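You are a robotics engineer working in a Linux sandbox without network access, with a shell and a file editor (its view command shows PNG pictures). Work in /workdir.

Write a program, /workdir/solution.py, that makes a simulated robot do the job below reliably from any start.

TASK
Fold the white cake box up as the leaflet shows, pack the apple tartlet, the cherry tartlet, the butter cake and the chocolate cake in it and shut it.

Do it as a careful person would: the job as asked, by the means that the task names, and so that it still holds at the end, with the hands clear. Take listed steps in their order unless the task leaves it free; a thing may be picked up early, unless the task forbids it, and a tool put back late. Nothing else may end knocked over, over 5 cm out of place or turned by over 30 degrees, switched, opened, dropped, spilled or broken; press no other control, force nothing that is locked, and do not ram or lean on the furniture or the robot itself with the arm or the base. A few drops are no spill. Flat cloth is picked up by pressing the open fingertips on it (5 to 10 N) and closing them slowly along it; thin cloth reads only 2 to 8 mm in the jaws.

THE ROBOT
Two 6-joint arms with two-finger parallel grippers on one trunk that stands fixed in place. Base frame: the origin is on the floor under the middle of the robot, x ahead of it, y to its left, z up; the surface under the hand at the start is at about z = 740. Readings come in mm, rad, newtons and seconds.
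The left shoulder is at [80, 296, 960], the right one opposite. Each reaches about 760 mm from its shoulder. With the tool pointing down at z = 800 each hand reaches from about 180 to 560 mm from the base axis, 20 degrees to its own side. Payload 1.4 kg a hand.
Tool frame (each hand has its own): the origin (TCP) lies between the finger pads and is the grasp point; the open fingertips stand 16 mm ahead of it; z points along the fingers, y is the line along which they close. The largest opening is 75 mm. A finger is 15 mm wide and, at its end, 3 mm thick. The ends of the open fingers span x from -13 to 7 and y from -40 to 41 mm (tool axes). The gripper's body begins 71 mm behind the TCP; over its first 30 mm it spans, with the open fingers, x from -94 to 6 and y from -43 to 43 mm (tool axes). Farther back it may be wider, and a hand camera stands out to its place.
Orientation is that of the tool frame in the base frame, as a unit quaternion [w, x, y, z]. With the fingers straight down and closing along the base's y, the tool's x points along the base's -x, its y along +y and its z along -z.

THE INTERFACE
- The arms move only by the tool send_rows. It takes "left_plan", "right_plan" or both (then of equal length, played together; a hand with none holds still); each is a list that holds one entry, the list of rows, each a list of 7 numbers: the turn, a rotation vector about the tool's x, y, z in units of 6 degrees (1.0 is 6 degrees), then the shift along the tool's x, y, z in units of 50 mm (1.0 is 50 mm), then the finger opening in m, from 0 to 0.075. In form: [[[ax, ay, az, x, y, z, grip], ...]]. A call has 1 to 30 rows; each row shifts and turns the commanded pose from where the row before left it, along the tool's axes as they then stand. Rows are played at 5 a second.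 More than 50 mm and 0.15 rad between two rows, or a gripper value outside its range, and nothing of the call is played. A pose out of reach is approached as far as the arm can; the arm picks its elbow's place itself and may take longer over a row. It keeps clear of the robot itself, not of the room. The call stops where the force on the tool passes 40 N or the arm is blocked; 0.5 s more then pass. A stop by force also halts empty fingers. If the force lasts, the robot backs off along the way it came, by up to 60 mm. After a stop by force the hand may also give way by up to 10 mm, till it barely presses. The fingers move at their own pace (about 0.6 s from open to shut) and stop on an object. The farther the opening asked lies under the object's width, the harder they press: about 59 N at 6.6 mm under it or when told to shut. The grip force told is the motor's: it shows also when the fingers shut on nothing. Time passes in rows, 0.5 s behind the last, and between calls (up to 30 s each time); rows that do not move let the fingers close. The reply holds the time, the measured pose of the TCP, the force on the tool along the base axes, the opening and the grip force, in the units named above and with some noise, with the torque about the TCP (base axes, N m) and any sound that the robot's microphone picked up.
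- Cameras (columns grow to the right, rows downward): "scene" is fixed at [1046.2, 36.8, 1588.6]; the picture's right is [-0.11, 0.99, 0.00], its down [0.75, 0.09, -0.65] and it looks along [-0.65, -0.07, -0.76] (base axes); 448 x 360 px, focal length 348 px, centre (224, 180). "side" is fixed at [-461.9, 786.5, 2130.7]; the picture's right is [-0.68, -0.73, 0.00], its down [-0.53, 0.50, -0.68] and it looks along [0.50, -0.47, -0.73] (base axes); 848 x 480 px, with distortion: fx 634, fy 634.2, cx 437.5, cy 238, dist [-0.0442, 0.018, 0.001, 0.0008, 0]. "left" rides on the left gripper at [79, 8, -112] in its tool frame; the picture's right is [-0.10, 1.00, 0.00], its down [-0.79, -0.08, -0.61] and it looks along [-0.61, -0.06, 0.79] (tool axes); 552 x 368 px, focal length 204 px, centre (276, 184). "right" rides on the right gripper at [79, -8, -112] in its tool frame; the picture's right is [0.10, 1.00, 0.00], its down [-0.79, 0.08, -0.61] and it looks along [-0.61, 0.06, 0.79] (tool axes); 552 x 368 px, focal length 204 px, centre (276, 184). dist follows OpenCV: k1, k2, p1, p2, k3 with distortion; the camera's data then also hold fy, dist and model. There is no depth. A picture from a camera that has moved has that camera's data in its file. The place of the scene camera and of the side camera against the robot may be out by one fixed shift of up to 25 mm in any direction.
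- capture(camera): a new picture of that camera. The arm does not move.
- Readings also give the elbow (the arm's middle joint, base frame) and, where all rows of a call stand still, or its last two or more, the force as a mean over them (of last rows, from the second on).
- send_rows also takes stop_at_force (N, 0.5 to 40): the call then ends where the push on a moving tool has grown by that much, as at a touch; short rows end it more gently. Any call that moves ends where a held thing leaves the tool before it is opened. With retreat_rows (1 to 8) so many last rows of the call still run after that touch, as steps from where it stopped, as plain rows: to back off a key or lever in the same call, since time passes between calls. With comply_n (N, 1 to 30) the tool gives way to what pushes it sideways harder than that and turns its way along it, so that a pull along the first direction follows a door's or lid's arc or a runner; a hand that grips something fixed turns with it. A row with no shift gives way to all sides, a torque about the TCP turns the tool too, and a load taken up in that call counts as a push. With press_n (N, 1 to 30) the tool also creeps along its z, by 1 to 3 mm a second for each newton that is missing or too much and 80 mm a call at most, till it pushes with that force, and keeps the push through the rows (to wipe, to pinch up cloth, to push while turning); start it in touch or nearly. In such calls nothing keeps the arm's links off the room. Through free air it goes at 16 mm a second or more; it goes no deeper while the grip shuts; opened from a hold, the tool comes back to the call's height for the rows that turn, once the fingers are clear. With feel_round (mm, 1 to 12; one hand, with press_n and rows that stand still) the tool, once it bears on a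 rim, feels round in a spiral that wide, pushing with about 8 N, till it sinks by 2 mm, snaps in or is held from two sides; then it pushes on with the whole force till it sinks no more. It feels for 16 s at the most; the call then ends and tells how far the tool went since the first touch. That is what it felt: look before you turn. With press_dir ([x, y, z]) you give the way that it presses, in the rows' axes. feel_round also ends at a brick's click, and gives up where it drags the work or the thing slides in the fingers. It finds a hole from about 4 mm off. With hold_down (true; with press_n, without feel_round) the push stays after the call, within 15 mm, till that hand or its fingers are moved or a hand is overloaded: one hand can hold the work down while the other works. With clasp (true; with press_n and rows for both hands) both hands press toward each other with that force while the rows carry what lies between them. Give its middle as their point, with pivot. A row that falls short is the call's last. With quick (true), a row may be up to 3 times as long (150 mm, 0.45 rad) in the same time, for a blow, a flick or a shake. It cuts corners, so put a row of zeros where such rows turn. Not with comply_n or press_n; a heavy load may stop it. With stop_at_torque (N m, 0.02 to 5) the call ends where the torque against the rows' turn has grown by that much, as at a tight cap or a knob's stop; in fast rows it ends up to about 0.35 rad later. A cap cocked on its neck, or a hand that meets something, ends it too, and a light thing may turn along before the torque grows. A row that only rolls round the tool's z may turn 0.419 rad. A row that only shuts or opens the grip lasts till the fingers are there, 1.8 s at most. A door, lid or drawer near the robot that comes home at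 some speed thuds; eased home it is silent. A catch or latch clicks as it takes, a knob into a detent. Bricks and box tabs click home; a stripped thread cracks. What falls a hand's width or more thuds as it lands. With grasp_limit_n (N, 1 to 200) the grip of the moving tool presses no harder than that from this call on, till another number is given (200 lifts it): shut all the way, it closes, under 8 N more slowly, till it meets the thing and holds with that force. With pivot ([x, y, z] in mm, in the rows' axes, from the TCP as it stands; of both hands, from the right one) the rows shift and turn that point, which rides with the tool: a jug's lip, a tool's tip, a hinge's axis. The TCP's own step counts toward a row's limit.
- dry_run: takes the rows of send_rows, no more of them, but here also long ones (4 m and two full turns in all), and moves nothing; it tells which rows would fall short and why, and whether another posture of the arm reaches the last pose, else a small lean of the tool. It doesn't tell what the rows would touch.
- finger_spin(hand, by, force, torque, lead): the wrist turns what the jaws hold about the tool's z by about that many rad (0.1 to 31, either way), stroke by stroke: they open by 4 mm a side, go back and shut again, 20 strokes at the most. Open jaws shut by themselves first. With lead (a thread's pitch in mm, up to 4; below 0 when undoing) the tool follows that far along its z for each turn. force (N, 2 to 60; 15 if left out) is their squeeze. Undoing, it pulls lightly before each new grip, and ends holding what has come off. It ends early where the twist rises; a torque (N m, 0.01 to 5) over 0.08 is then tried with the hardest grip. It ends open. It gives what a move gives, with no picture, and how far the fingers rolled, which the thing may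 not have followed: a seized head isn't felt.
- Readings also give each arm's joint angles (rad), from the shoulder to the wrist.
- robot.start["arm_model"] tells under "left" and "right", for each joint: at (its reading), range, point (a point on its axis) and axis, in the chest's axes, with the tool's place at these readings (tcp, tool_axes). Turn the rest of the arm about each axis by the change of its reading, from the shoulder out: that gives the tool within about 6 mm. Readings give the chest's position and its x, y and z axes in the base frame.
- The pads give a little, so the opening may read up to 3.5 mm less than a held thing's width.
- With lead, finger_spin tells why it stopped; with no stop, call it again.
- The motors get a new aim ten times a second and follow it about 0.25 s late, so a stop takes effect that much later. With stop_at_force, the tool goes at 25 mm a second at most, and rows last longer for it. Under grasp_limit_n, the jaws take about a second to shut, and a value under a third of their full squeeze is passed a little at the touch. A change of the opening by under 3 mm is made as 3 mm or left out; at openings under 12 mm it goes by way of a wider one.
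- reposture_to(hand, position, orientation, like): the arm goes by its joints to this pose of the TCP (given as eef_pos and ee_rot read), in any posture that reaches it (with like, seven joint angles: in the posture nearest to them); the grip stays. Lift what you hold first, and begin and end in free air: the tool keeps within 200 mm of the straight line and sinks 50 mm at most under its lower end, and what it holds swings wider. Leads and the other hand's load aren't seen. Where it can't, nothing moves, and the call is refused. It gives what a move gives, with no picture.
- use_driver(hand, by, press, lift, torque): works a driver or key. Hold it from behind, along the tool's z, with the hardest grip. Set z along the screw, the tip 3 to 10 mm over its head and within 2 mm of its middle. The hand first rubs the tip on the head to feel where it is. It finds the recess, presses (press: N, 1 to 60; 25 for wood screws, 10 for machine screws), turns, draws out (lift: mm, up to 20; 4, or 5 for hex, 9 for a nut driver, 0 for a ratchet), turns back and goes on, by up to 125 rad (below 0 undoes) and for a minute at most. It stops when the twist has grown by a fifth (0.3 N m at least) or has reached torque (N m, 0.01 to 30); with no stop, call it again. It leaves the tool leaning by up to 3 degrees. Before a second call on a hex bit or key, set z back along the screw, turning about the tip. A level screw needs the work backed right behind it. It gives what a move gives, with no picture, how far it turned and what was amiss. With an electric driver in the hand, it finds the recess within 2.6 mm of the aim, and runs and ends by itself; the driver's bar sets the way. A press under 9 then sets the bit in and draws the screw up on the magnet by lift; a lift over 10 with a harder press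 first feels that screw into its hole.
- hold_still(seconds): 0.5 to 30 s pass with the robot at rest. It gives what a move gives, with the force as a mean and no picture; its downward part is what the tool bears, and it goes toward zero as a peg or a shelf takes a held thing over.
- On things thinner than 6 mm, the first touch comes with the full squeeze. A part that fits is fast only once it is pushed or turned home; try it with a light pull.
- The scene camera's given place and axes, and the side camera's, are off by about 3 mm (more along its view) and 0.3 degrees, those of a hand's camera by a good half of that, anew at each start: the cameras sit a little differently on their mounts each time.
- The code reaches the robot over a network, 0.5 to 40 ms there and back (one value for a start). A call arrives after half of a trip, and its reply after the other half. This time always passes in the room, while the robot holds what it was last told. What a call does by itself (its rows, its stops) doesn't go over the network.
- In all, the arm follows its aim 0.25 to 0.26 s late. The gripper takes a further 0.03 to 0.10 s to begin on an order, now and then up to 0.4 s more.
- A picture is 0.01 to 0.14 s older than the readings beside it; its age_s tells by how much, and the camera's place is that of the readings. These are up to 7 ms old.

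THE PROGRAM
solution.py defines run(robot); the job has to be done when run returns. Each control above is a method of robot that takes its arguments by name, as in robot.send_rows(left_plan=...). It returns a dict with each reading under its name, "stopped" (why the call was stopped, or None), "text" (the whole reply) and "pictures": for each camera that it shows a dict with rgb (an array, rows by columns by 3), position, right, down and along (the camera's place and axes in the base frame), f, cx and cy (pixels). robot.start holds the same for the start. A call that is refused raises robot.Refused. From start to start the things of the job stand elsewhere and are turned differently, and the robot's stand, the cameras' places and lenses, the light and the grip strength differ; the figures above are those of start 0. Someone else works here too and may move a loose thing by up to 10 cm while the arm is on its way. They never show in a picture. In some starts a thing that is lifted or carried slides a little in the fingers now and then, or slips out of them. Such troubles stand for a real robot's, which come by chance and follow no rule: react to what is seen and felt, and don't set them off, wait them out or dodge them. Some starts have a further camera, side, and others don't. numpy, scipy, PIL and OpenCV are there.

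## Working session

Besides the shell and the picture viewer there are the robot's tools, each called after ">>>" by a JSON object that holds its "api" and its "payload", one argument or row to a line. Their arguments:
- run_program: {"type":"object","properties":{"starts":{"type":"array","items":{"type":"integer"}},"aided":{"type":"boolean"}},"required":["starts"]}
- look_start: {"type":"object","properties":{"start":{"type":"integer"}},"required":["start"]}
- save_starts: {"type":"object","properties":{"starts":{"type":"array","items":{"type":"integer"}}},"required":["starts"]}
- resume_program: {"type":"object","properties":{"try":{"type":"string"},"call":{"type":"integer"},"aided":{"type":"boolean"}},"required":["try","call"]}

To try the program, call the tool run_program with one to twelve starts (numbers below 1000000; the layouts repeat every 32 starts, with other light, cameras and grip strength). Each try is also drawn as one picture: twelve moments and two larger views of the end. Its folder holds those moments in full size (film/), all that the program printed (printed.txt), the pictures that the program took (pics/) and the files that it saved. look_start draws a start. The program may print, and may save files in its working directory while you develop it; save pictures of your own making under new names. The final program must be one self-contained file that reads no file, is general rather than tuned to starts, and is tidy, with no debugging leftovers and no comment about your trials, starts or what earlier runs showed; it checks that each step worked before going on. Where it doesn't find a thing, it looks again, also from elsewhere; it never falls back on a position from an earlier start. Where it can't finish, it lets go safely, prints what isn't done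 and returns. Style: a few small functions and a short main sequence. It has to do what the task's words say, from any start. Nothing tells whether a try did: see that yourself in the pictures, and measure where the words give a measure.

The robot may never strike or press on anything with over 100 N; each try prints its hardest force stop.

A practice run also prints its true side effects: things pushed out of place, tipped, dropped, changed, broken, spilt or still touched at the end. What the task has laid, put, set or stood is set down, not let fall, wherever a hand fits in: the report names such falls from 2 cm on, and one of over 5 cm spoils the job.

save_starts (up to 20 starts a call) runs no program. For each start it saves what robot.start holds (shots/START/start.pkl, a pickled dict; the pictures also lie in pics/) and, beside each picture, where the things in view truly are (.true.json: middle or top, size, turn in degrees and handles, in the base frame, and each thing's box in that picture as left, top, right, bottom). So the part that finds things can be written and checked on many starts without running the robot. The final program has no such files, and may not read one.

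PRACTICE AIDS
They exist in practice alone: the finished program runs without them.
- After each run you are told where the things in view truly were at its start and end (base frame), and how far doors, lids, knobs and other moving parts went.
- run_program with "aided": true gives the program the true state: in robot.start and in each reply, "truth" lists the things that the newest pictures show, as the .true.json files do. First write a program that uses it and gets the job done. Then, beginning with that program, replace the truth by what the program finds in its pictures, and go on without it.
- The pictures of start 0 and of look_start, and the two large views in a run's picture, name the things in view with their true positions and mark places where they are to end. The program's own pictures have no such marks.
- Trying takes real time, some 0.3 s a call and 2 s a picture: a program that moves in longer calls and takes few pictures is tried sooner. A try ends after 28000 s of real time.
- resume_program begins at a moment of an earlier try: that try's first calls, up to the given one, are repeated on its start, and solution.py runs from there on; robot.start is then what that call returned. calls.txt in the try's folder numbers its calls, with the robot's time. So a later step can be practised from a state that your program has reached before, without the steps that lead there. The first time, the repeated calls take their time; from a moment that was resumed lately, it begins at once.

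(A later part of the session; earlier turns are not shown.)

```bash
cd /workdir && cat src/e_rig.py src/k_main.py
```

```text
NO_PUSH = np.zeros(3)
TOP = block(np.eye(4), (100, -2000, 600), (2000, 2000, TABLE))
AMPLE = 20.0
NEAR, FAR = (12, 8, 5, 3, 3), (24, 16, 10, 6, 4, 3)


class Rig:
    """Both arms, what is known of the box and of the things round it, and moves that keep clear of them."""

    def __init__(self, robot):
        self.robot = robot
        self.arms = [Arm(robot.start, name) for name in SIGN]
        self.place, self.angles, self.doubt = np.array([420.0, 0, 0]), {}, {}
        self.eyes = {arm: self.view(arm, robot.start) for arm in self.arms}
        self.table, self.tall, self.low = None, [], []
        self.cover = np.diag(np.r_[99, 99, 30, Arm.SPREAD, Arm.SPREAD] ** 2)
        self.holder, self.clicks, self.tries, self.lost = None, 0, 0, True
        self.random = np.random.default_rng(0)

    @property
    def box(self):
        return on_table(*self.place)

    def other(self, arm):
        return self.arms[arm is self.arms[0]]

    def inland(self, point):
        """How far a point is in from the table's edge."""
        return cv2.pointPolygonTest(self.table, point[:2], True)

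    def scene(self, without=(), box=None, **angles):
        """The box's panels as blocks, with some creases at other angles."""
        blocks = panel_blocks(self.box if box is None else box, {**self.angles, **angles})
        return blocks, blocks[[name not in without for name in BRICK_NAMES]]

    def margin(self, arm, q, width, scene, others=NO_LOAD, T=None):
        """How freely the arm stands at q, in mm; below 0 it cannot stand there."""
        fingers, hand, links, hull = arm.balls(q, width, T)
        things = [*STAND, *self.tall, *self.low]
        own = np.linalg.norm(hand[..., None, :3] - links[..., None, 4:, :3], axis=-1) - hand[..., 3:] - links[..., None, 4:, 3]
        return np.min([2.5 * arm.slack(q), room(hull[..., len(JAWS):, :], [TOP, *things, *scene[0]]) - 5, room(fingers, things) - 3,
                       4 * room(fingers, scene[1]), 4 * ((fingers[..., 2] - fingers[..., 3]).min(-1) - TABLE + 7),
                       own.min((-1, -2)) + 10, room(hull, STAND) - 10, apart(hull, others) - 15], 0)

    def body(self, arm, q=None):
        """The balls of an arm, both where it stands and where it is sent, or else at q."""
        return arm.balls(np.array([arm.aim, arm.beyond] if q is None else q), 0)[3].reshape(-1, 4)

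    def swept(self, option):
        """The balls of an option's arm at all its stations: where they are, and where they are sent to make their push."""
        arm, _, stations = option[:3]
        qs = arm.joints(np.array([station[0] for station in stations]))
        sent = [q + arm.give(q, station[3]) if station[3:] else q for q, station in zip(qs, stations)]
        return self.body(arm, np.array([qs, sent])).reshape(2, -1, 4)

    def ranked(self, options, others=NO_LOAD, least=0):
        """Those options (arm, cost, [(pose, opening, scene)], details) that have the least margin asked, with their scores, the best first.
        After failed tries the scores are partly drawn by lot, so that another way gets its turn."""
        options, groups = list(options), collections.defaultdict(list)
        margins = np.full(len(options), AMPLE)
        for k, (arm, _, stations, *_) in enumerate(options):
            for T, width, scene, *_ in stations[-1:] + stations[:-1]:
                groups[arm, width, id(scene)].append((k, T, scene))
        for (arm, width, _), group in groups.items():
            if alive := [(k, T) for k, T, _ in group if margins[k] >= least]:
                ks, T = map(np.array, zip(*alive))
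                q = arm.joints(T)
                margin = 2.5 * arm.slack(q)
                if (within := margin >= least).any():
                    margin[within] = self.margin(arm, q[within], width, group[0][2], others, T[within])
                np.minimum.at(margins, ks, margin)
        return sorted(((margin - option[1] - 4 * self.tries * self.random.random(), option) for margin, option in zip(margins, options) if margin >= least), key=lambda pair: -pair[0])

    def hear(self, reply):
        self.clicks += str(reply.get('heard')).count('click')
        for arm in self.arms:
            arm.hear(reply)

    def wait(self, seconds):
        self.hear(self.robot.hold_still(seconds=seconds))

    def play(self, plans, **options):
        """Run each arm in plans through its steps (joint angles, opening, push); tell whether all were played."""
        while all(plans.values()):
            sent, rows = {arm: [(arm.sent, arm.aim)] for arm in plans}, {arm: [] for arm in plans}
            for arm, steps in plans.items():
                for step in steps[:30]:
                    rows[arm].append(arm.row(*step))
                    sent[arm].append((arm.sent, arm.aim))
            self.reply = self.robot.send_rows(**{arm.name + '_plan': [rows[arm]] for arm in plans}, **options)
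            self.hear(self.reply)
            short = re.search(r'row (\d+).*short by ([\d.]+) mm', ' '.join(str(self.reply[key]) for key in self.reply if 'out of reach' in key))
            done = 30
            if self.reply['stopped']:
                log('STOP', self.reply['stopped'])
                for arm in plans:
                    arm.rebase()
                slid = re.search(r'row (\d+).*left the tool', self.reply['stopped'])
                if slid and len(arm.load):
                    arm.load = NO_LOAD
                    return False
                if not slid:
                    return False
                done = int(slid[1]) - 1
            elif short:
                log('SHORT', short[0])
                for arm in plans:
                    (before, arm.aim), (after, _) = sent[arm][int(short[1]) - 1:][:2]
                    step = gap(before, after)
                    arm.sent = nudge(before, step * max(0, 1 - float(short[2]) / (np.linalg.norm(step[:3]) + 0.1)))
                return False
            plans = {arm: steps[done:] for arm, steps in plans.items()}
        return True

    def together(self, moves, **options):
        """Move each arm in moves through its (poses, openings, pushes)."""
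        plans = {arm: list(zip(arm.joints(np.array(poses)), np.broadcast_to(arm.grip if grip is None else grip, len(poses)), np.broadcast_to(push, (len(poses), 3))))
                 for arm, (poses, grip, push) in moves.items()}
        if not self.play(plans, **options):
            raise Trouble('an arm was stopped')

    def move(self, arm, poses, grip=None, push=NO_PUSH, **options):
        self.together({arm: (poses, grip, push)}, **options)

    def go(self, arm, T, grip=None, push=NO_PUSH, step=15.0, **options):
        self.move(arm, line(arm.true(arm.aim), T, step), grip, push, **options)

    def route(self, arm, goal, width):
        """Joint angles along a free way to the goal: straight if possible, else by way of higher places."""
        scene, others, ends = self.scene(), self.body(self.other(arm)), np.array([arm.aim, goal])
        places, leeway = arm.true(ends)[:, :3, 3], np.minimum(self.margin(arm, ends, width, scene, others), 15) - 2

        def leg(a, b):
            n = int(max(np.abs(b - a).max() / 0.12, np.abs(b - a)[:5].sum() / 0.16, np.abs(b - a)[:3].sum() / 0.075)) + 1
            return np.r_[np.linspace(a, b, n + 1)[1:], [b]]

        def via(q, reach):
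            T = pose(self.random.normal([-0.2 * reach, 0, reach], reach / 3)) @ arm.true(q)
            return arm.joints(nudge(T, np.r_[0, 0, 0, self.random.normal(0, reach / 8, 3)]))

        for attempt in range(300):
            a, b = (via(q, self.random.uniform(40, 90 + attempt % 150 * 3)) for q in ends)
            stops = np.array([arm.aim, *([], [b], [a], [a, b])[min(attempt, 3)], goal])
            if arm.slack(stops[1:-1]).min(initial=9) > 3:
                qs = np.vstack([leg(*pair) for pair in zip(stops, stops[1:])])
                wanted = np.minimum((leeway + 0.2 * cdist(arm.true(qs)[:, :3, 3], places)).min(1), 2.5 * arm.slack(qs) - 0.1)
                if np.all(self.margin(arm, qs, width, scene, others) >= np.minimum(wanted, 35 if attempt < 150 else 10)):
                    return qs
        raise Trouble(f'no free way for the {arm.name} arm')

    def travel(self, arm, T, grip=None):
        grip = arm.grip if grip is None else grip
        if not self.play({arm: [(q, grip, NO_PUSH) for q in self.route(arm, arm.joints(T), grip)]}):
            raise Trouble(f'the {arm.name} arm was stopped on its way')
        if arm.settle():
            log('RESYNC', arm.name, np.degrees(arm.q - arm.aim))
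            self.play({arm: [(arm.aim, grip, NO_PUSH)] * 2})

    def park(self, arm):
        home = tool_at([270, -300 * SIGN[arm.name], TABLE + 190], DOWN)
        if np.abs(arm.joints(home) - arm.aim).max() > 0.05:
            self.travel(arm, home)

    def make_room(self, arm):
        """Park an arm; if the other is in its way, that one first."""
        try:
            self.park(arm)
        except Trouble:
            self.park(self.other(arm))
            self.park(arm)

    def clear(self):
        for arm in self.arms:
            self.make_room(arm)

    def view(self, arm, reply):
        """A view from a hand's camera, placed where that truly is."""
        view = View(reply['pictures'][arm.name]); self.last = view
        view.arm, view.mount, view.pic = arm, inv(arm.read) @ view.pose, reply['pictures'][arm.name]
        arm.errors[25:] = 0
        view.pose = nudge(arm.true() @ view.mount, arm.errors[19:25])
        return view

    def snap(self, arm):
        reply = self.robot.capture(camera=arm.name)
        self.truth = reply.get('truth')
        return self.view(arm, reply)

    def expect(self, angles, doubt):
        """Take creases to stand at these angles, give or take so many degrees."""
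        self.angles = {**self.angles, **angles}
        self.doubt.update(dict.fromkeys(angles, doubt))

    def match(self, view, place, drift, reaches):
        """Fit the box to a view, and learn from that where the box, its panels and the arm are. Tells whether it fitted."""
        arm, n, cover = view.arm, len(Arm.SPREAD), self.cover.copy()
        own = np.arange(n) + 3 + n * self.arms.index(arm)
        cover[own[25:]] = cover[:, own[25:]] = 0
        cover[own[25:], own[25:]] = Arm.SPREAD[25:] ** 2
        cover[:3, :3] += np.diag(np.square([drift[0], drift[0], drift[1]]))
        camera = lambda x: inv(on_table(*x[:3])) @ nudge(arm.true(x=x[own]) @ view.mount, x[own[19:25]])
        x = np.r_[place, self.arms[0].errors, self.arms[1].errors]
        C, J = camera(x), np.zeros((6, len(x)))
        for i in (0, 1, 2, *own):
            J[:, i] = gap(C, camera(x + 0.01 * (np.arange(len(x)) == i))) / 0.01
        S = J @ cover @ J.T
        fit = view.fit(C, S, self.angles, self.doubt, reaches)
        record(self, view, C, S, self.doubt, fit)
        if not fit or view.belies(inv(nudge(C, fit[0])), fit[2], np.eye(4)):
            return False
        shift, spread, self.angles, self.doubt = fit
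        K = cover @ J.T @ np.linalg.inv(S)
        x += K @ shift
        x += K @ gap(camera(x), nudge(C, shift))
        self.cover = cover - K @ (S - spread) @ K.T
        self.place, self.arms[0].errors, self.arms[1].errors = x[:3], x[3:3 + n], x[3 + n:]
        view.pose = self.box @ camera(x)
        return True

    def look(self, arm, drift=(0.5, 0.2)):
        """Check the box from where the hand is. It may have moved by about so many mm and degrees."""
        view = self.snap(arm)
        if not self.match(view, self.place, drift, NEAR) and view.belies(self.box, self.angles):
            raise Trouble('the box is not as expected')

    def search(self, arm, loose, earlier):
        """Find the box wherever it is in the hand's picture, and, with the earlier views, how its loose panels stand.
        A new place has to explain the pictures better than the known one."""
        view, angles, known, least = self.snap(arm), self.angles, self.table is not None, -np.inf
        self.doubt.update({name: min(8, 3 * self.doubt[name]) if earlier else 8 for name in loose})
        for place in itertools.chain([self.place] * known, view.search(self.place, angles, 170 if known else 400)):
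            self.angles, worth = likeliest([*earlier, view], on_table(*place), angles, loose)
            least, drift = (worth, (5, 2)) if place is self.place else (least, (60, 15))
            if worth >= least and self.match(view, place, drift, FAR):
                return view
        self.angles = angles




RAISED, UPRIGHT = 5.5, 76
# The steps in the leaflet's order: what to do, to which part, and how far that part has got when it is done.
STEPS = [*((pry, side, RAISED) for side in SIDES), *((bend, side, UPRIGHT) for side in SIDES),
         *((tuck, f'{hand} {end} ear', UPRIGHT) for hand in SIGN for end in ('front', 'back')),
         (tip_forward, 'front', 12), (close_front, 'tabs', 2), (lock, 'tabs', 3),
         *((pry, wing, RAISED) for wing in WINGS), *((bend, wing, UPRIGHT) for wing in WINGS),
         (fold_flap, 'flap', 20), (pack, 'cakes', 4), (shut, 'lid', 172)]
LOOSE = {**{side: [side, *ears] for side, ears in CHILDREN.items()}, 'tabs': CHAIN, 'flap': LID[:3], 'cakes': (), 'lid': LID[:3]}


def withdraw(rig):
    """Let go of everything without harm; a cake goes back where it came from."""
    for arm in sorted(rig.arms, key=lambda arm: arm is rig.holder):
        with contextlib.suppress(Trouble):
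            if len(arm.load):
                carry(rig, arm, pose(54 * Z) @ arm.source)
                set_down(rig, arm, arm.source)
            elif arm.true()[2, 3] < TABLE + 170:
                release(rig, arm, min(75, arm.width + 24), grasp_limit_n=200)
    rig.holder, rig.lost, rig.angles = None, True, {name: a for name, a in rig.angles.items() if name not in MOVES}


def undone(rig, step):
    _, part, enough = step
    return rig.angles.get(part, 0) + rig.angles.get('back', 0) * (part == 'lid') < enough


def achieve(rig, step):
    """Try a step till it has worked, and tell whether it has. After trouble everything is looked at afresh,
    and an earlier step on the same panels that turns out to be undone is done again first."""
    before = STEPS[:STEPS.index(step)]
    loose, others = (list(LOOSE.get(part, [part])) for _, part, _ in (step, *(before or [step])[-1:]))
    for rig.tries in range(7):
        try:
            if rig.lost:
                survey(rig, loose + [name for name in others if rig.tries > 2 and name not in loose])
            if undone(rig, step):
                action, part, _ = next((first for first in before if first[1] in loose and undone(rig, first)), step)
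                log('STEP', action.__name__, part, rig.reply.get('t', '')); save(rig, f'{rig.robot.calls:03d}')
                action(rig, part)
            if not undone(rig, step):
                return True
            log('TROUBLE', 'only', rig.angles.get(step[1], 0))
        except Trouble as trouble:
            log('TROUBLE', trouble)
            withdraw(rig)
    return False


def work(rig, steps):
    left = list(itertools.dropwhile(lambda step: achieve(rig, step), steps))
    with contextlib.suppress(Trouble):
        rig.clear()
    for action, part, _ in left:
        print('Not done:', action.__name__.replace('_', ' '), part)


def run(robot):
    work(Rig(robot), STEPS)
```

```bash
cd /workdir && cat src/g_plan.py
```

```text
STRADDLE = 34.0
KEEPS = 0.59  # The part of its greatest bend that a crease keeps.
DOUBLE = 'front', 'top', 'inner', 'right front ear', 'left front ear'


def facing(normal, along, lean, flip):
    """A tool orientation that closes along normal and points along the other direction, leaned round normal."""
    y = flip * unit(normal)
    z = turn(unit(normal), lean) @ unit(along - y * (y @ along))
    return np.c_[np.cross(y, z), y, z]


def first(ranking):
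    return ranking[0][1] if ranking else None


def steer(rig, arm, rows, **options):
    """Play rows of a pose and a push, both in the box's frame, and perhaps an opening."""
    poses, pushes, *widths = zip(*rows)
    rig.move(arm, [rig.box @ T for T in poses], *widths, push=np.array(pushes) @ rig.box[:3, :3].T, **options)


def pressing(rig, spots, force, option):
    """Ways for the other hand's shut fingers to hold the box down on the table at one of the spots, well away from what the option raises."""
    arm, blocks = rig.other(option[0]), np.unique(np.vstack([station[2][0] for station in option[2][::2]]), axis=0)
    wide, now = blocks.copy(), rig.scene()
    wide[np.abs(wide[:, 2, 2]) < 0.97, :, 4] += 7
    scene, places = (blocks, wide), apply(rig.box, np.c_[spots, np.full(len(spots), 3)])
    turns = [(lean, arm.leaning(places.mean(0), lean, yaw, way)) for lean in (0, 20, 35) for way in (0, -35, 35, -70, 70)[:1 + lean] for yaw in range(-90, 91, 45)]
    leans, poses = map(np.array, zip(*((lean, tool_at(place + 5 * abs(R[2, 0]) * Z, R)) for place in places for lean, R in turns)))
    for lean, T, able in zip(leans, poses, np.minimum(force, arm.strength(arm.joints(poses), -Z))):
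        if able > 0.75 * force and rig.inland(apply(T, TIP)) > 8:
            yield arm, lean / 20 + force - able, [(pose(45 * Z) @ T, 0, now), (pose(6 * Z) @ T, 0, scene, -able * Z)], inv(rig.box) @ T, able


def best_pair(rig, options, holds, least, misfit=lambda option, hold: 0):
    """The best option for one hand that leaves room for one of the holds of the other, and that hold."""
    best, top, known, swept = None, -np.inf, {}, {}
    for score, option in rig.ranked(options, least=least)[:16]:
        arm, own = option[0], rig.swept(option)
        if arm not in known:
            known[arm] = rig.ranked((hold for hold in holds(option) if hold[0] is not arm), least=least)
        for other, hold in known[arm]:
            bound, cost = min(score, other - option[1]) - misfit(option, hold), option[1] + hold[1] + misfit(option, hold)
            if bound > top + 1:
                if id(hold) not in swept:
                    swept[id(hold)] = rig.swept(hold)
                balls, sent = swept[id(hold)]
                margin = apart(balls, own[0]) - 15
                if margin >= least and min(bound, margin - cost) > top and min(apart(sent, own[1]), room(sent, STAND)) > 18:
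                    best, top = (option, hold), min(bound, margin - cost)
    return best


def let_go(rig):
    """Lift the hand that holds the box down."""
    arm, rig.holder = rig.holder, None
    if arm:
        rig.go(arm, arm.true(arm.aim))
        rig.go(arm, pose(45 * Z) @ arm.true(arm.aim))


def held_down(rig, what, ways, spots, force, wishes, states=(), crease=NO_PUSH):
    """Pick one of the ways to do a step, and let the other hand hold the box down at one of the spots.
    A push square to a crease would turn the box unless the hold is in line with it."""
    holds = functools.partial(pressing, rig, spots, force)
    misfit = lambda *pair: abs(np.subtract(*(apply(way[2][-1][0], TIP) for way in pair)) @ rig.box[:3, :3] @ crease) / 6
    option, (holder, _, _, G, force) = arrange(rig, what, lambda least: best_pair(rig, ways(), holds, least, misfit), wishes, states)
    rig.make_room(option[0])
    rig.travel(holder, pose(45 * Z) @ rig.box @ G, 0)
    rig.look(holder)
    rig.holder = holder
    steer(rig, holder, [(pose(up * Z) @ G, NO_PUSH) for up in (35, 25, 16, 9, 4, 1, 0)] + [(G, -part * force * Z) for part in (0.1, 0.25, 0.45, 0.65, 0.85, 1)])
    return option


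def pinching(rig, panel, spots, leans, states, now=None, width=STRADDLE):
    """Ways to pinch a panel and follow it through the states. Shutting the fingers twists it to the first of them."""
    now, words = now or rig.angles, panel.split()
    ahead, parts = abs(states[0].get(panel, 0) - now.get(panel, 0)), DOUBLE if panel == 'front' else [panel]
    mirror = [SIGN.get(words[0], 1), -1 if 'front' in words else 1, 1]
    picks = [states[k] for k in np.unique(np.linspace(0, len(states) - 1, 6).astype(int))]
    frames = [(panel_poses(rig.box, state)[panel], rig.scene(parts, **state)) for state in picks]
    now, scene = panel_poses(rig.box, now)[panel], rig.scene(parts, **now)
    square_on, width = np.cross(PANELS[panel][2], Z), width + 0.5 * ahead
    for spot, lean, flip in itertools.product(spots, leans, (1, -1)):
        spot = np.r_[spot, 0][:3] * mirror
        G = tool_at(spot, facing(Z, square_on, lean, flip))
        T = tool_at(apply(now, spot), (frames[0][0] @ G)[:3, :3])
        stations = [(backed(T, by), width, scene) for by in (45, 0)] + [(P @ G, 3, scene) for P, scene in frames]
        for arm in rig.arms:
            yield arm, ahead / 8, stations, panel, G, states


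def pinch(rig, grasp, look=True):
    """Come up to a panel, look where it is, and shut the fingers on it."""
    arm, _, stations, panel, G, states = grasp
    rig.travel(arm, *stations[0][:2])
    if look:
        rig.look(arm)
    spot = apply(panel_poses(rig.box, rig.angles)[panel] @ G, TIP)
    twisted = {**rig.angles, panel: max(rig.angles.get(panel, 0), states[0].get(panel, 0))}
    end = panel_poses(rig.box, twisted)[panel] @ G
    T = tool_at(spot, end[:3, :3])
    shut = line(T, end, 6)
    rig.move(arm, line(arm.true(arm.aim), backed(T, 35)) + line(backed(T, 35), T, 8))
    rig.move(arm, shut + shut[-1:] * 3, np.r_[np.linspace(arm.grip, 14, len(shut)), 0, 0, 0]); peek(rig, 'pinched', arm)
    if arm.width < 1:
        raise Trouble(f'missed the {panel}')
    rig.angles, arm.bite = twisted, inv(panel_poses(rig.box, twisted)[panel]) @ arm.true()


def follow(rig, grasp, *stops, push=NO_PUSH, helper=None):
    """Take the pinched panel through the stops. A push given as a number is square to the lid."""
    states = sweep(rig.angles, *stops)
    frames = [panel_poses(rig.box, state) for state in states]
    push = np.array([push * F['lid'][:3, 2] for F in frames]) if np.isscalar(push) else push
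    rig.together({way[0]: ([F[way[3]] @ way[4] for F in frames], None, force) for way, force in ((grasp, push), (helper, -0.5 * push - 2 * Z)) if way})
    rig.angles = states[-1]


def carried(rig, grasp):
    """Update the box's place and pitch from where the hand that pinches it has got to."""
    arm, _, _, panel, _, _ = grasp
    poses = panel_poses(rig.box, rig.angles)
    floor = arm.true() @ inv(arm.bite) @ inv(poses[panel]) @ poses['floor']
    yaw = np.degrees(np.arctan2(floor[1, 0], floor[0, 0]))
    rig.place = np.r_[(apply(floor, -74 * Y) + turn(Z, yaw) @ (74 * Y))[:2], rig.place[2] + wrap(yaw - rig.place[2])]
    pitched = {'pitch': np.degrees(np.arcsin(floor[2, 1]))} if rig.angles.get('pitch') else {}
    rig.angles = {name: a for name, a in rig.angles.items() if name not in MOVES} | pitched


def release(rig, arm, width=STRADDLE, **options):
    T = arm.true(arm.aim)
    rig.move(arm, [T] * 2 + line(T, backed(T, 45)), width, **options)


PLACES = np.array(list(itertools.product(range(280, 561, 20), range(-200, 201, 25), range(-180, 180, 10))), float)


def stretched(places):
    """Places (x, y, yaw) as points that lie as far apart as the box has to move between them."""
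    x, y, yaw = np.transpose(places)
    return np.c_[x, y, 130 * np.cos(np.radians(yaw)), 130 * np.sin(np.radians(yaw))]


def contour(state):
    """Points along the rims of all panels, as balls in the box's frame."""
    points = np.vstack([apply(T, RIMS[name][0][::3]) for name, T in panel_poses(np.eye(4), state).items()])
    return np.c_[points, np.zeros(len(points))]


def free(rig, places, least):
    """At which places the blank lies well on the table and clear of the things round it. Near its own place it may be as close to them as now."""
    balls, things, places = contour(rig.angles), [*STAND, *rig.tall, *rig.low], np.r_[[rig.place], places]
    gaps = np.array([min(room(moved(on_table(*place), balls), things), rig.inland(place) - 45) for place in places])
    return (gaps > np.minimum(least, gaps[0] - 2 + 0.1 * cdist(stretched(places), stretched(places[:1]))[:, 0]))[1:]


def handles(rig):
    return [side for side in SIDES if rig.angles.get(side, 0) > 60]


def way_to(rig, wishes, good):
    """A chain of free places back to the box's own from one that is good, sought near those wished for and their mirror images."""
    places = PLACES if handles(rig) else np.unique(PLACES * (1, 1, 0), axis=0) + (0, 0, rig.place[2])
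    places = np.r_[[rig.place], places[free(rig, places, 12)]]
    points, wishes = stretched(places), stretched(wishes + [(x, -y, -180 - yaw) for x, y, yaw in wishes])
    far, before = dijkstra(KDTree(points).sparse_distance_matrix(KDTree(points), 42), indices=0, return_predecessors=True)
    order = np.argsort(0.15 * far + cdist(points, wishes, 'seuclidean', V=(1, 3, 1, 1)).min(1))
    try:
        for k in [k for k in order if 0 < far[k] < np.inf][:400]:
            rig.place = places[k]
            if good():
                return places[list(itertools.takewhile(bool, itertools.accumulate(before, lambda k, _: before[k], initial=k)))]
    finally:
        rig.place = places[0]
    raise Trouble('no good place for the box')


def shifted(rig, place):
    dx, dy = (inv(rig.box) @ on_table(*place))[:2, 3]
    return {'dx': dx, 'dy': dy, 'spin': wrap(place[2] - rig.place[2])}


def dragging(rig, states):
    """Ways to take a side along through the states and to let it go."""
    for side in handles(rig):
        for arm, cost, stations, *rest in pinching(rig, side, [(116, y) for y in (-35, 0, 35)], range(-40, 41, 10), states):
            yield arm, cost, stations + [(backed(stations[-1][0], 35), *stations[-1][1:])], *rest


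def drag(rig, grasp, goal):
    pinch(rig, grasp)
    follow(rig, grasp, shifted(rig, goal))
    carried(rig, grasp)
    release(rig, grasp[0])
    rig.look(grasp[0], (4, 2)); peek(rig, 'moved', grasp[0])


def sliding(rig, states):
    """Ways for the open fingertips to lie on the middle of the flat blank while it goes through the states."""
    ends, scene = [apply(panel_poses(rig.box, state)['floor'], [0, 40, SKIN]) for state in (states[0], states[-1])], rig.scene(PANELS)
    for arm, lean, yaw in itertools.product(rig.arms, (0, 10, 20, 30, 40), (0, -30, 30)):
        R = arm.leaning(ends[0], lean, yaw, yaw)
        yield arm, lean / 10, [(tool_at(end + (up + 5 * abs(R[2, 0])) * Z, R), 70, scene) for end in ends for up in (45, 0)]


def slide(rig, option, goal):
    arm, _, ((above, *_), (start, *_), (away, *_), (end, *_)) = option
    rig.travel(arm, above, 70)
    rig.look(arm)
    rig.go(arm, start, step=7)
    rig.move(arm, [start] * 4, push=np.outer((3, 6, 10, 14), -Z))
    rig.go(arm, end, push=5 * unit((end - start)[:3, 3]) - 14 * Z, step=5); peek(rig, 'slid', arm)
    rig.go(arm, end)
    rig.go(arm, away)
    rig.place = goal
    sight(rig, arm, (), [])


def shift(rig, chain):
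    """Move the box straight to the first place of the chain that it can be brought to. Returns the places before that."""
    ways, move = (dragging, drag) if handles(rig) else (sliding, slide)
    for n, goal in enumerate(chain):
        states = sweep(rig.angles, shifted(rig, goal))
        between = np.linspace(rig.place, np.r_[goal[:2], rig.place[2] + states[-1]['spin']], len(states))
        if (n + 1 == len(chain) or free(rig, between, 6).all()) and (way := first(rig.ranked(ways(rig, states)))):
            log('plan move', rig.place.round(), goal)
            rig.make_room(rig.other(way[0]))
            move(rig, way, goal)
            return chain[:n]
    raise Trouble('no way to move the box')


def arrange(rig, what, plan, wishes, states=()):
    """The plan for a step, after moving the box if there is none where it is now, or no room for the states that it goes through.
    A plan is asked for with the least margin that it must have."""
    swept = np.vstack([NO_LOAD] + [contour({**rig.angles, **state}) for state in states[::3]])
    roomy = lambda least: room(moved(rig.box, swept[swept[:, 2] > 20]), [*STAND, *rig.tall]) > 10 + 2 * least
    for now, there in ((0, 2), (-2, 4), (-3, 6)):
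        if found := roomy(now) and plan(now):
            log('plan', what, *[(o[0].name, round(o[1], 1)) for o in ([found] if isinstance(found[0], Arm) else found) if len(o) > 3])
            return found
        chain = way_to(rig, wishes, lambda: roomy(there) and plan(there))
        while len(chain):
            chain = shift(rig, chain)
    raise Trouble(f'no way to {what}')
```

```bash
cd /workdir && cat tools/V tools/F; cat src/dbg.py | head -70; grep -n "STEP\|TROUBLE" runs/057_start46/log.txt | head -40
```

```text
#!/bin/bash
# V run_start from to [width]: log lines between two SAVED marks
awk -v a="SAVED $2" -v b="SAVED $3" 'index($0,a){p=1} index($0,b){p=0} p' /workdir/runs/$1/log.txt | /workdir/tools/F ${4:-200}
#!/bin/bash
sed -E 's/ oF \[[^]]*\]//; s/ +/ /g; s/\[ /[/g; s/\. / /g; s/np.float64//g' | grep -v -E "^SAVED|^RESYNC" | cut -c1-${1:-200}
import pickle
np.set_printoptions(precision=1, suppress=True, linewidth=190)
def log(*a):
    print(*[round(float(v), 1) if isinstance(v, (float, np.floating)) else v for v in a], file=open('log.txt', 'a'))
NAMES = {'front wall': 'front', 'wall top': 'top', 'inner wall': 'inner', 'back wall': 'back', 'lid flap': 'flap', 'right lid wing': 'right wing', 'left lid wing': 'left wing'}
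def true_angles(tr):
    return {NAMES.get(t['name'][15:], t['name'][15:]): t['now'] for t in tr or [] if 'now' in t}
def true_box(tr):
    for t in tr or []:
        if t['name'] == 'white cake box': return np.array([*t['centre'], t['yaw'], t['tilt']])
def short(k): return ''.join(w[0] for w in k.split()) + ('' if ' ' in k else k[1:3])
def brief(a):
    return ' '.join(short(k) + f'={v:.1f}' for k, v in sorted(a.items()) if abs(v) > 1.6)
def record(rig, view, C, S, free, fit):
    n = rig.robot.calls
    pickle.dump(dict(pic=view.pic, C=C, S=S, free=free, angles=dict(rig.angles), truth=rig.truth, place=rig.place.copy(), pose=view.pose), open(f'look{n:03d}.pkl', 'wb'))
    ta = true_angles(rig.truth)
    log(f'  look{n}', *getattr(view, 'stats', ()), *((fit[0], ' '.join(f"{short(k)}:{fit[2][k]:.0f}~{fit[3][k]:.0f}/{ta.get(k, 0):.0f}" for k in free if free[k] > 2.4 or abs(fit[2][k] - ta.get(k, fit[2][k])) > 4), 'BELIED' * int(view.belies(inv(nudge(C, fit[0])), fit[2], np.eye(4)))) if fit else ['none']))
def truth_now(rig, cam):
    rig.truth = rig.robot.capture(camera=cam).get('truth')
def peek(rig, tag, arm, cam=None):
    truth_now(rig, cam or arm.name); B = inv(rig.box)
    a, c = apply(B @ arm.true(), TIP), apply(B @ arm.true(arm.aim), TIP)
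    log(f' {rig.robot.calls}', tag, 'off', a - c, np.degrees(rotvec((B @ arm.true())[:3, :3] @ (B @ arm.true(arm.aim))[:3, :3].T)), 'F', B[:3, :3] @ arm.force, 'w', arm.width, rig.reply[arm.name + '_grip_force'], 'oF', B[:3, :3] @ rig.other(arm).force,
        '|', true_box(rig.truth), brief(true_angles(rig.truth)), *rig.robot.heard); rig.robot.heard.clear()
def save(rig, name):
    d = {k: v for k, v in rig.__dict__.items() if k not in ('robot', 'reply', 'view', 'last', 'eyes')}
    d['arms'] = [a.__dict__ for a in rig.arms]; d['holder'] = rig.holder and rig.holder.name
    d['calls'] = rig.robot.calls
    pickle.dump(d, open(name + '.pkl', 'wb'))
    log('SAVED', name, 'at call', rig.robot.calls)
class Count:
    def __init__(self, robot, n=0):
        self.r, self.calls, self.start, self.Refused = robot, n, robot.start, robot.Refused
        self.heard = []
    def __getattr__(self, k):
        def f(**kw):
            self.calls += 1
            r = getattr(self.r, k)(**kw)
            self.heard += [f'{key}={v}' for key, v in r.items() if not key.startswith(('left', 'right', 'chest')) and key not in ('t', 'text', 'pictures', 'truth', 'stops so far', 'stopped') and v and not key.startswith('stopped')]
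            return r
        return f
def load(robot, f):
    d = pickle.load(open('/workdir/runs/' + f + '.pkl', 'rb'))
    rig = Rig.__new__(Rig)
    rig.__dict__.update(d)
    rig.robot = robot and Count(robot, d['calls'])
    rig.arms = []
    for a in d['arms']:
        arm = Arm.__new__(Arm); arm.load = NO_LOAD; arm.__dict__.update(a); rig.arms.append(arm)
    rig.holder = {a.name: a for a in rig.arms}.get(d['holder'])
    rig.__dict__.setdefault('tall', []); rig.__dict__.setdefault('low', list(d.get('things', {}).values())); rig.__dict__.setdefault('table', None)
    for k, v in dict(doubt={}, tries=0, lost=False).items(): rig.__dict__.setdefault(k, v)
    start = pickle.load(open('/workdir/shots/0/start.pkl', 'rb')); rig.eyes = {}
    for arm in rig.arms:
        arm.__dict__.setdefault('beyond', arm.aim); rig.eyes[arm] = rig.view(Arm(start, arm.name), start)
    rig.reply = robot and robot.start; rig.__dict__.setdefault('force', 0)
    return rig
def true_things(rig, start):
    import json, glob
    th = {t['name']: t for f in glob.glob(f'/workdir/shots/{start % 32}/pics/*.true.json') for t in json.load(open(f))['things']}
    rig.place = np.array([*th['white cake box']['centre'][:2], th['white cake box']['yaw']])
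    for pair in (('apple tartlet', 'cherry tartlet'), ('butter cake', 'chocolate cake')):
        a, b = (np.array(th[n]['centre'][:2]) for n in pair)
        rig.low.append(block(on_table(*(a + b) / 2, np.degrees(np.arctan2(*(b - a)[::-1]))), (-88, -48, 0), (88, 48, 28)))
def cheat(rig, cam='scene'):
    truth_now(rig, cam); a = true_angles(rig.truth); rig.angles.update(a); log('  cheat', true_box(rig.truth), brief(a))

def begin(robot):
    """A rig placed by the true positions of the layout that the start's truth matches."""
10:STEP pry right side 65.5
21:STEP pry left side 113.7
32:STEP bend right side 151.5
49:STEP bend left side 221.2
71:STEP tuck right front ear 299.0
81:STEP tuck right back ear 351.5
90:STEP tuck left front ear 401.9
99:STEP tuck left back ear 444.3
113:STEP tip_forward front 503.4
130:STEP close_front tabs 572.7
151:TROUBLE the tabs have not clicked
158:STEP close_front tabs 719.7
185:TROUBLE the tabs have not clicked
192:STEP close_front tabs 915.7
209:TROUBLE the tabs have not clicked
215:STEP close_front tabs 1020.1
232:TROUBLE no way to roll the front wall over
238:STEP close_front tabs 1181.0
254:TROUBLE the tabs have not clicked
261:STEP close_front tabs 1288.1
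272:TROUBLE the box is not as expected
281:STEP close_front tabs 1400.5
298:TROUBLE no way to roll the front wall over
```

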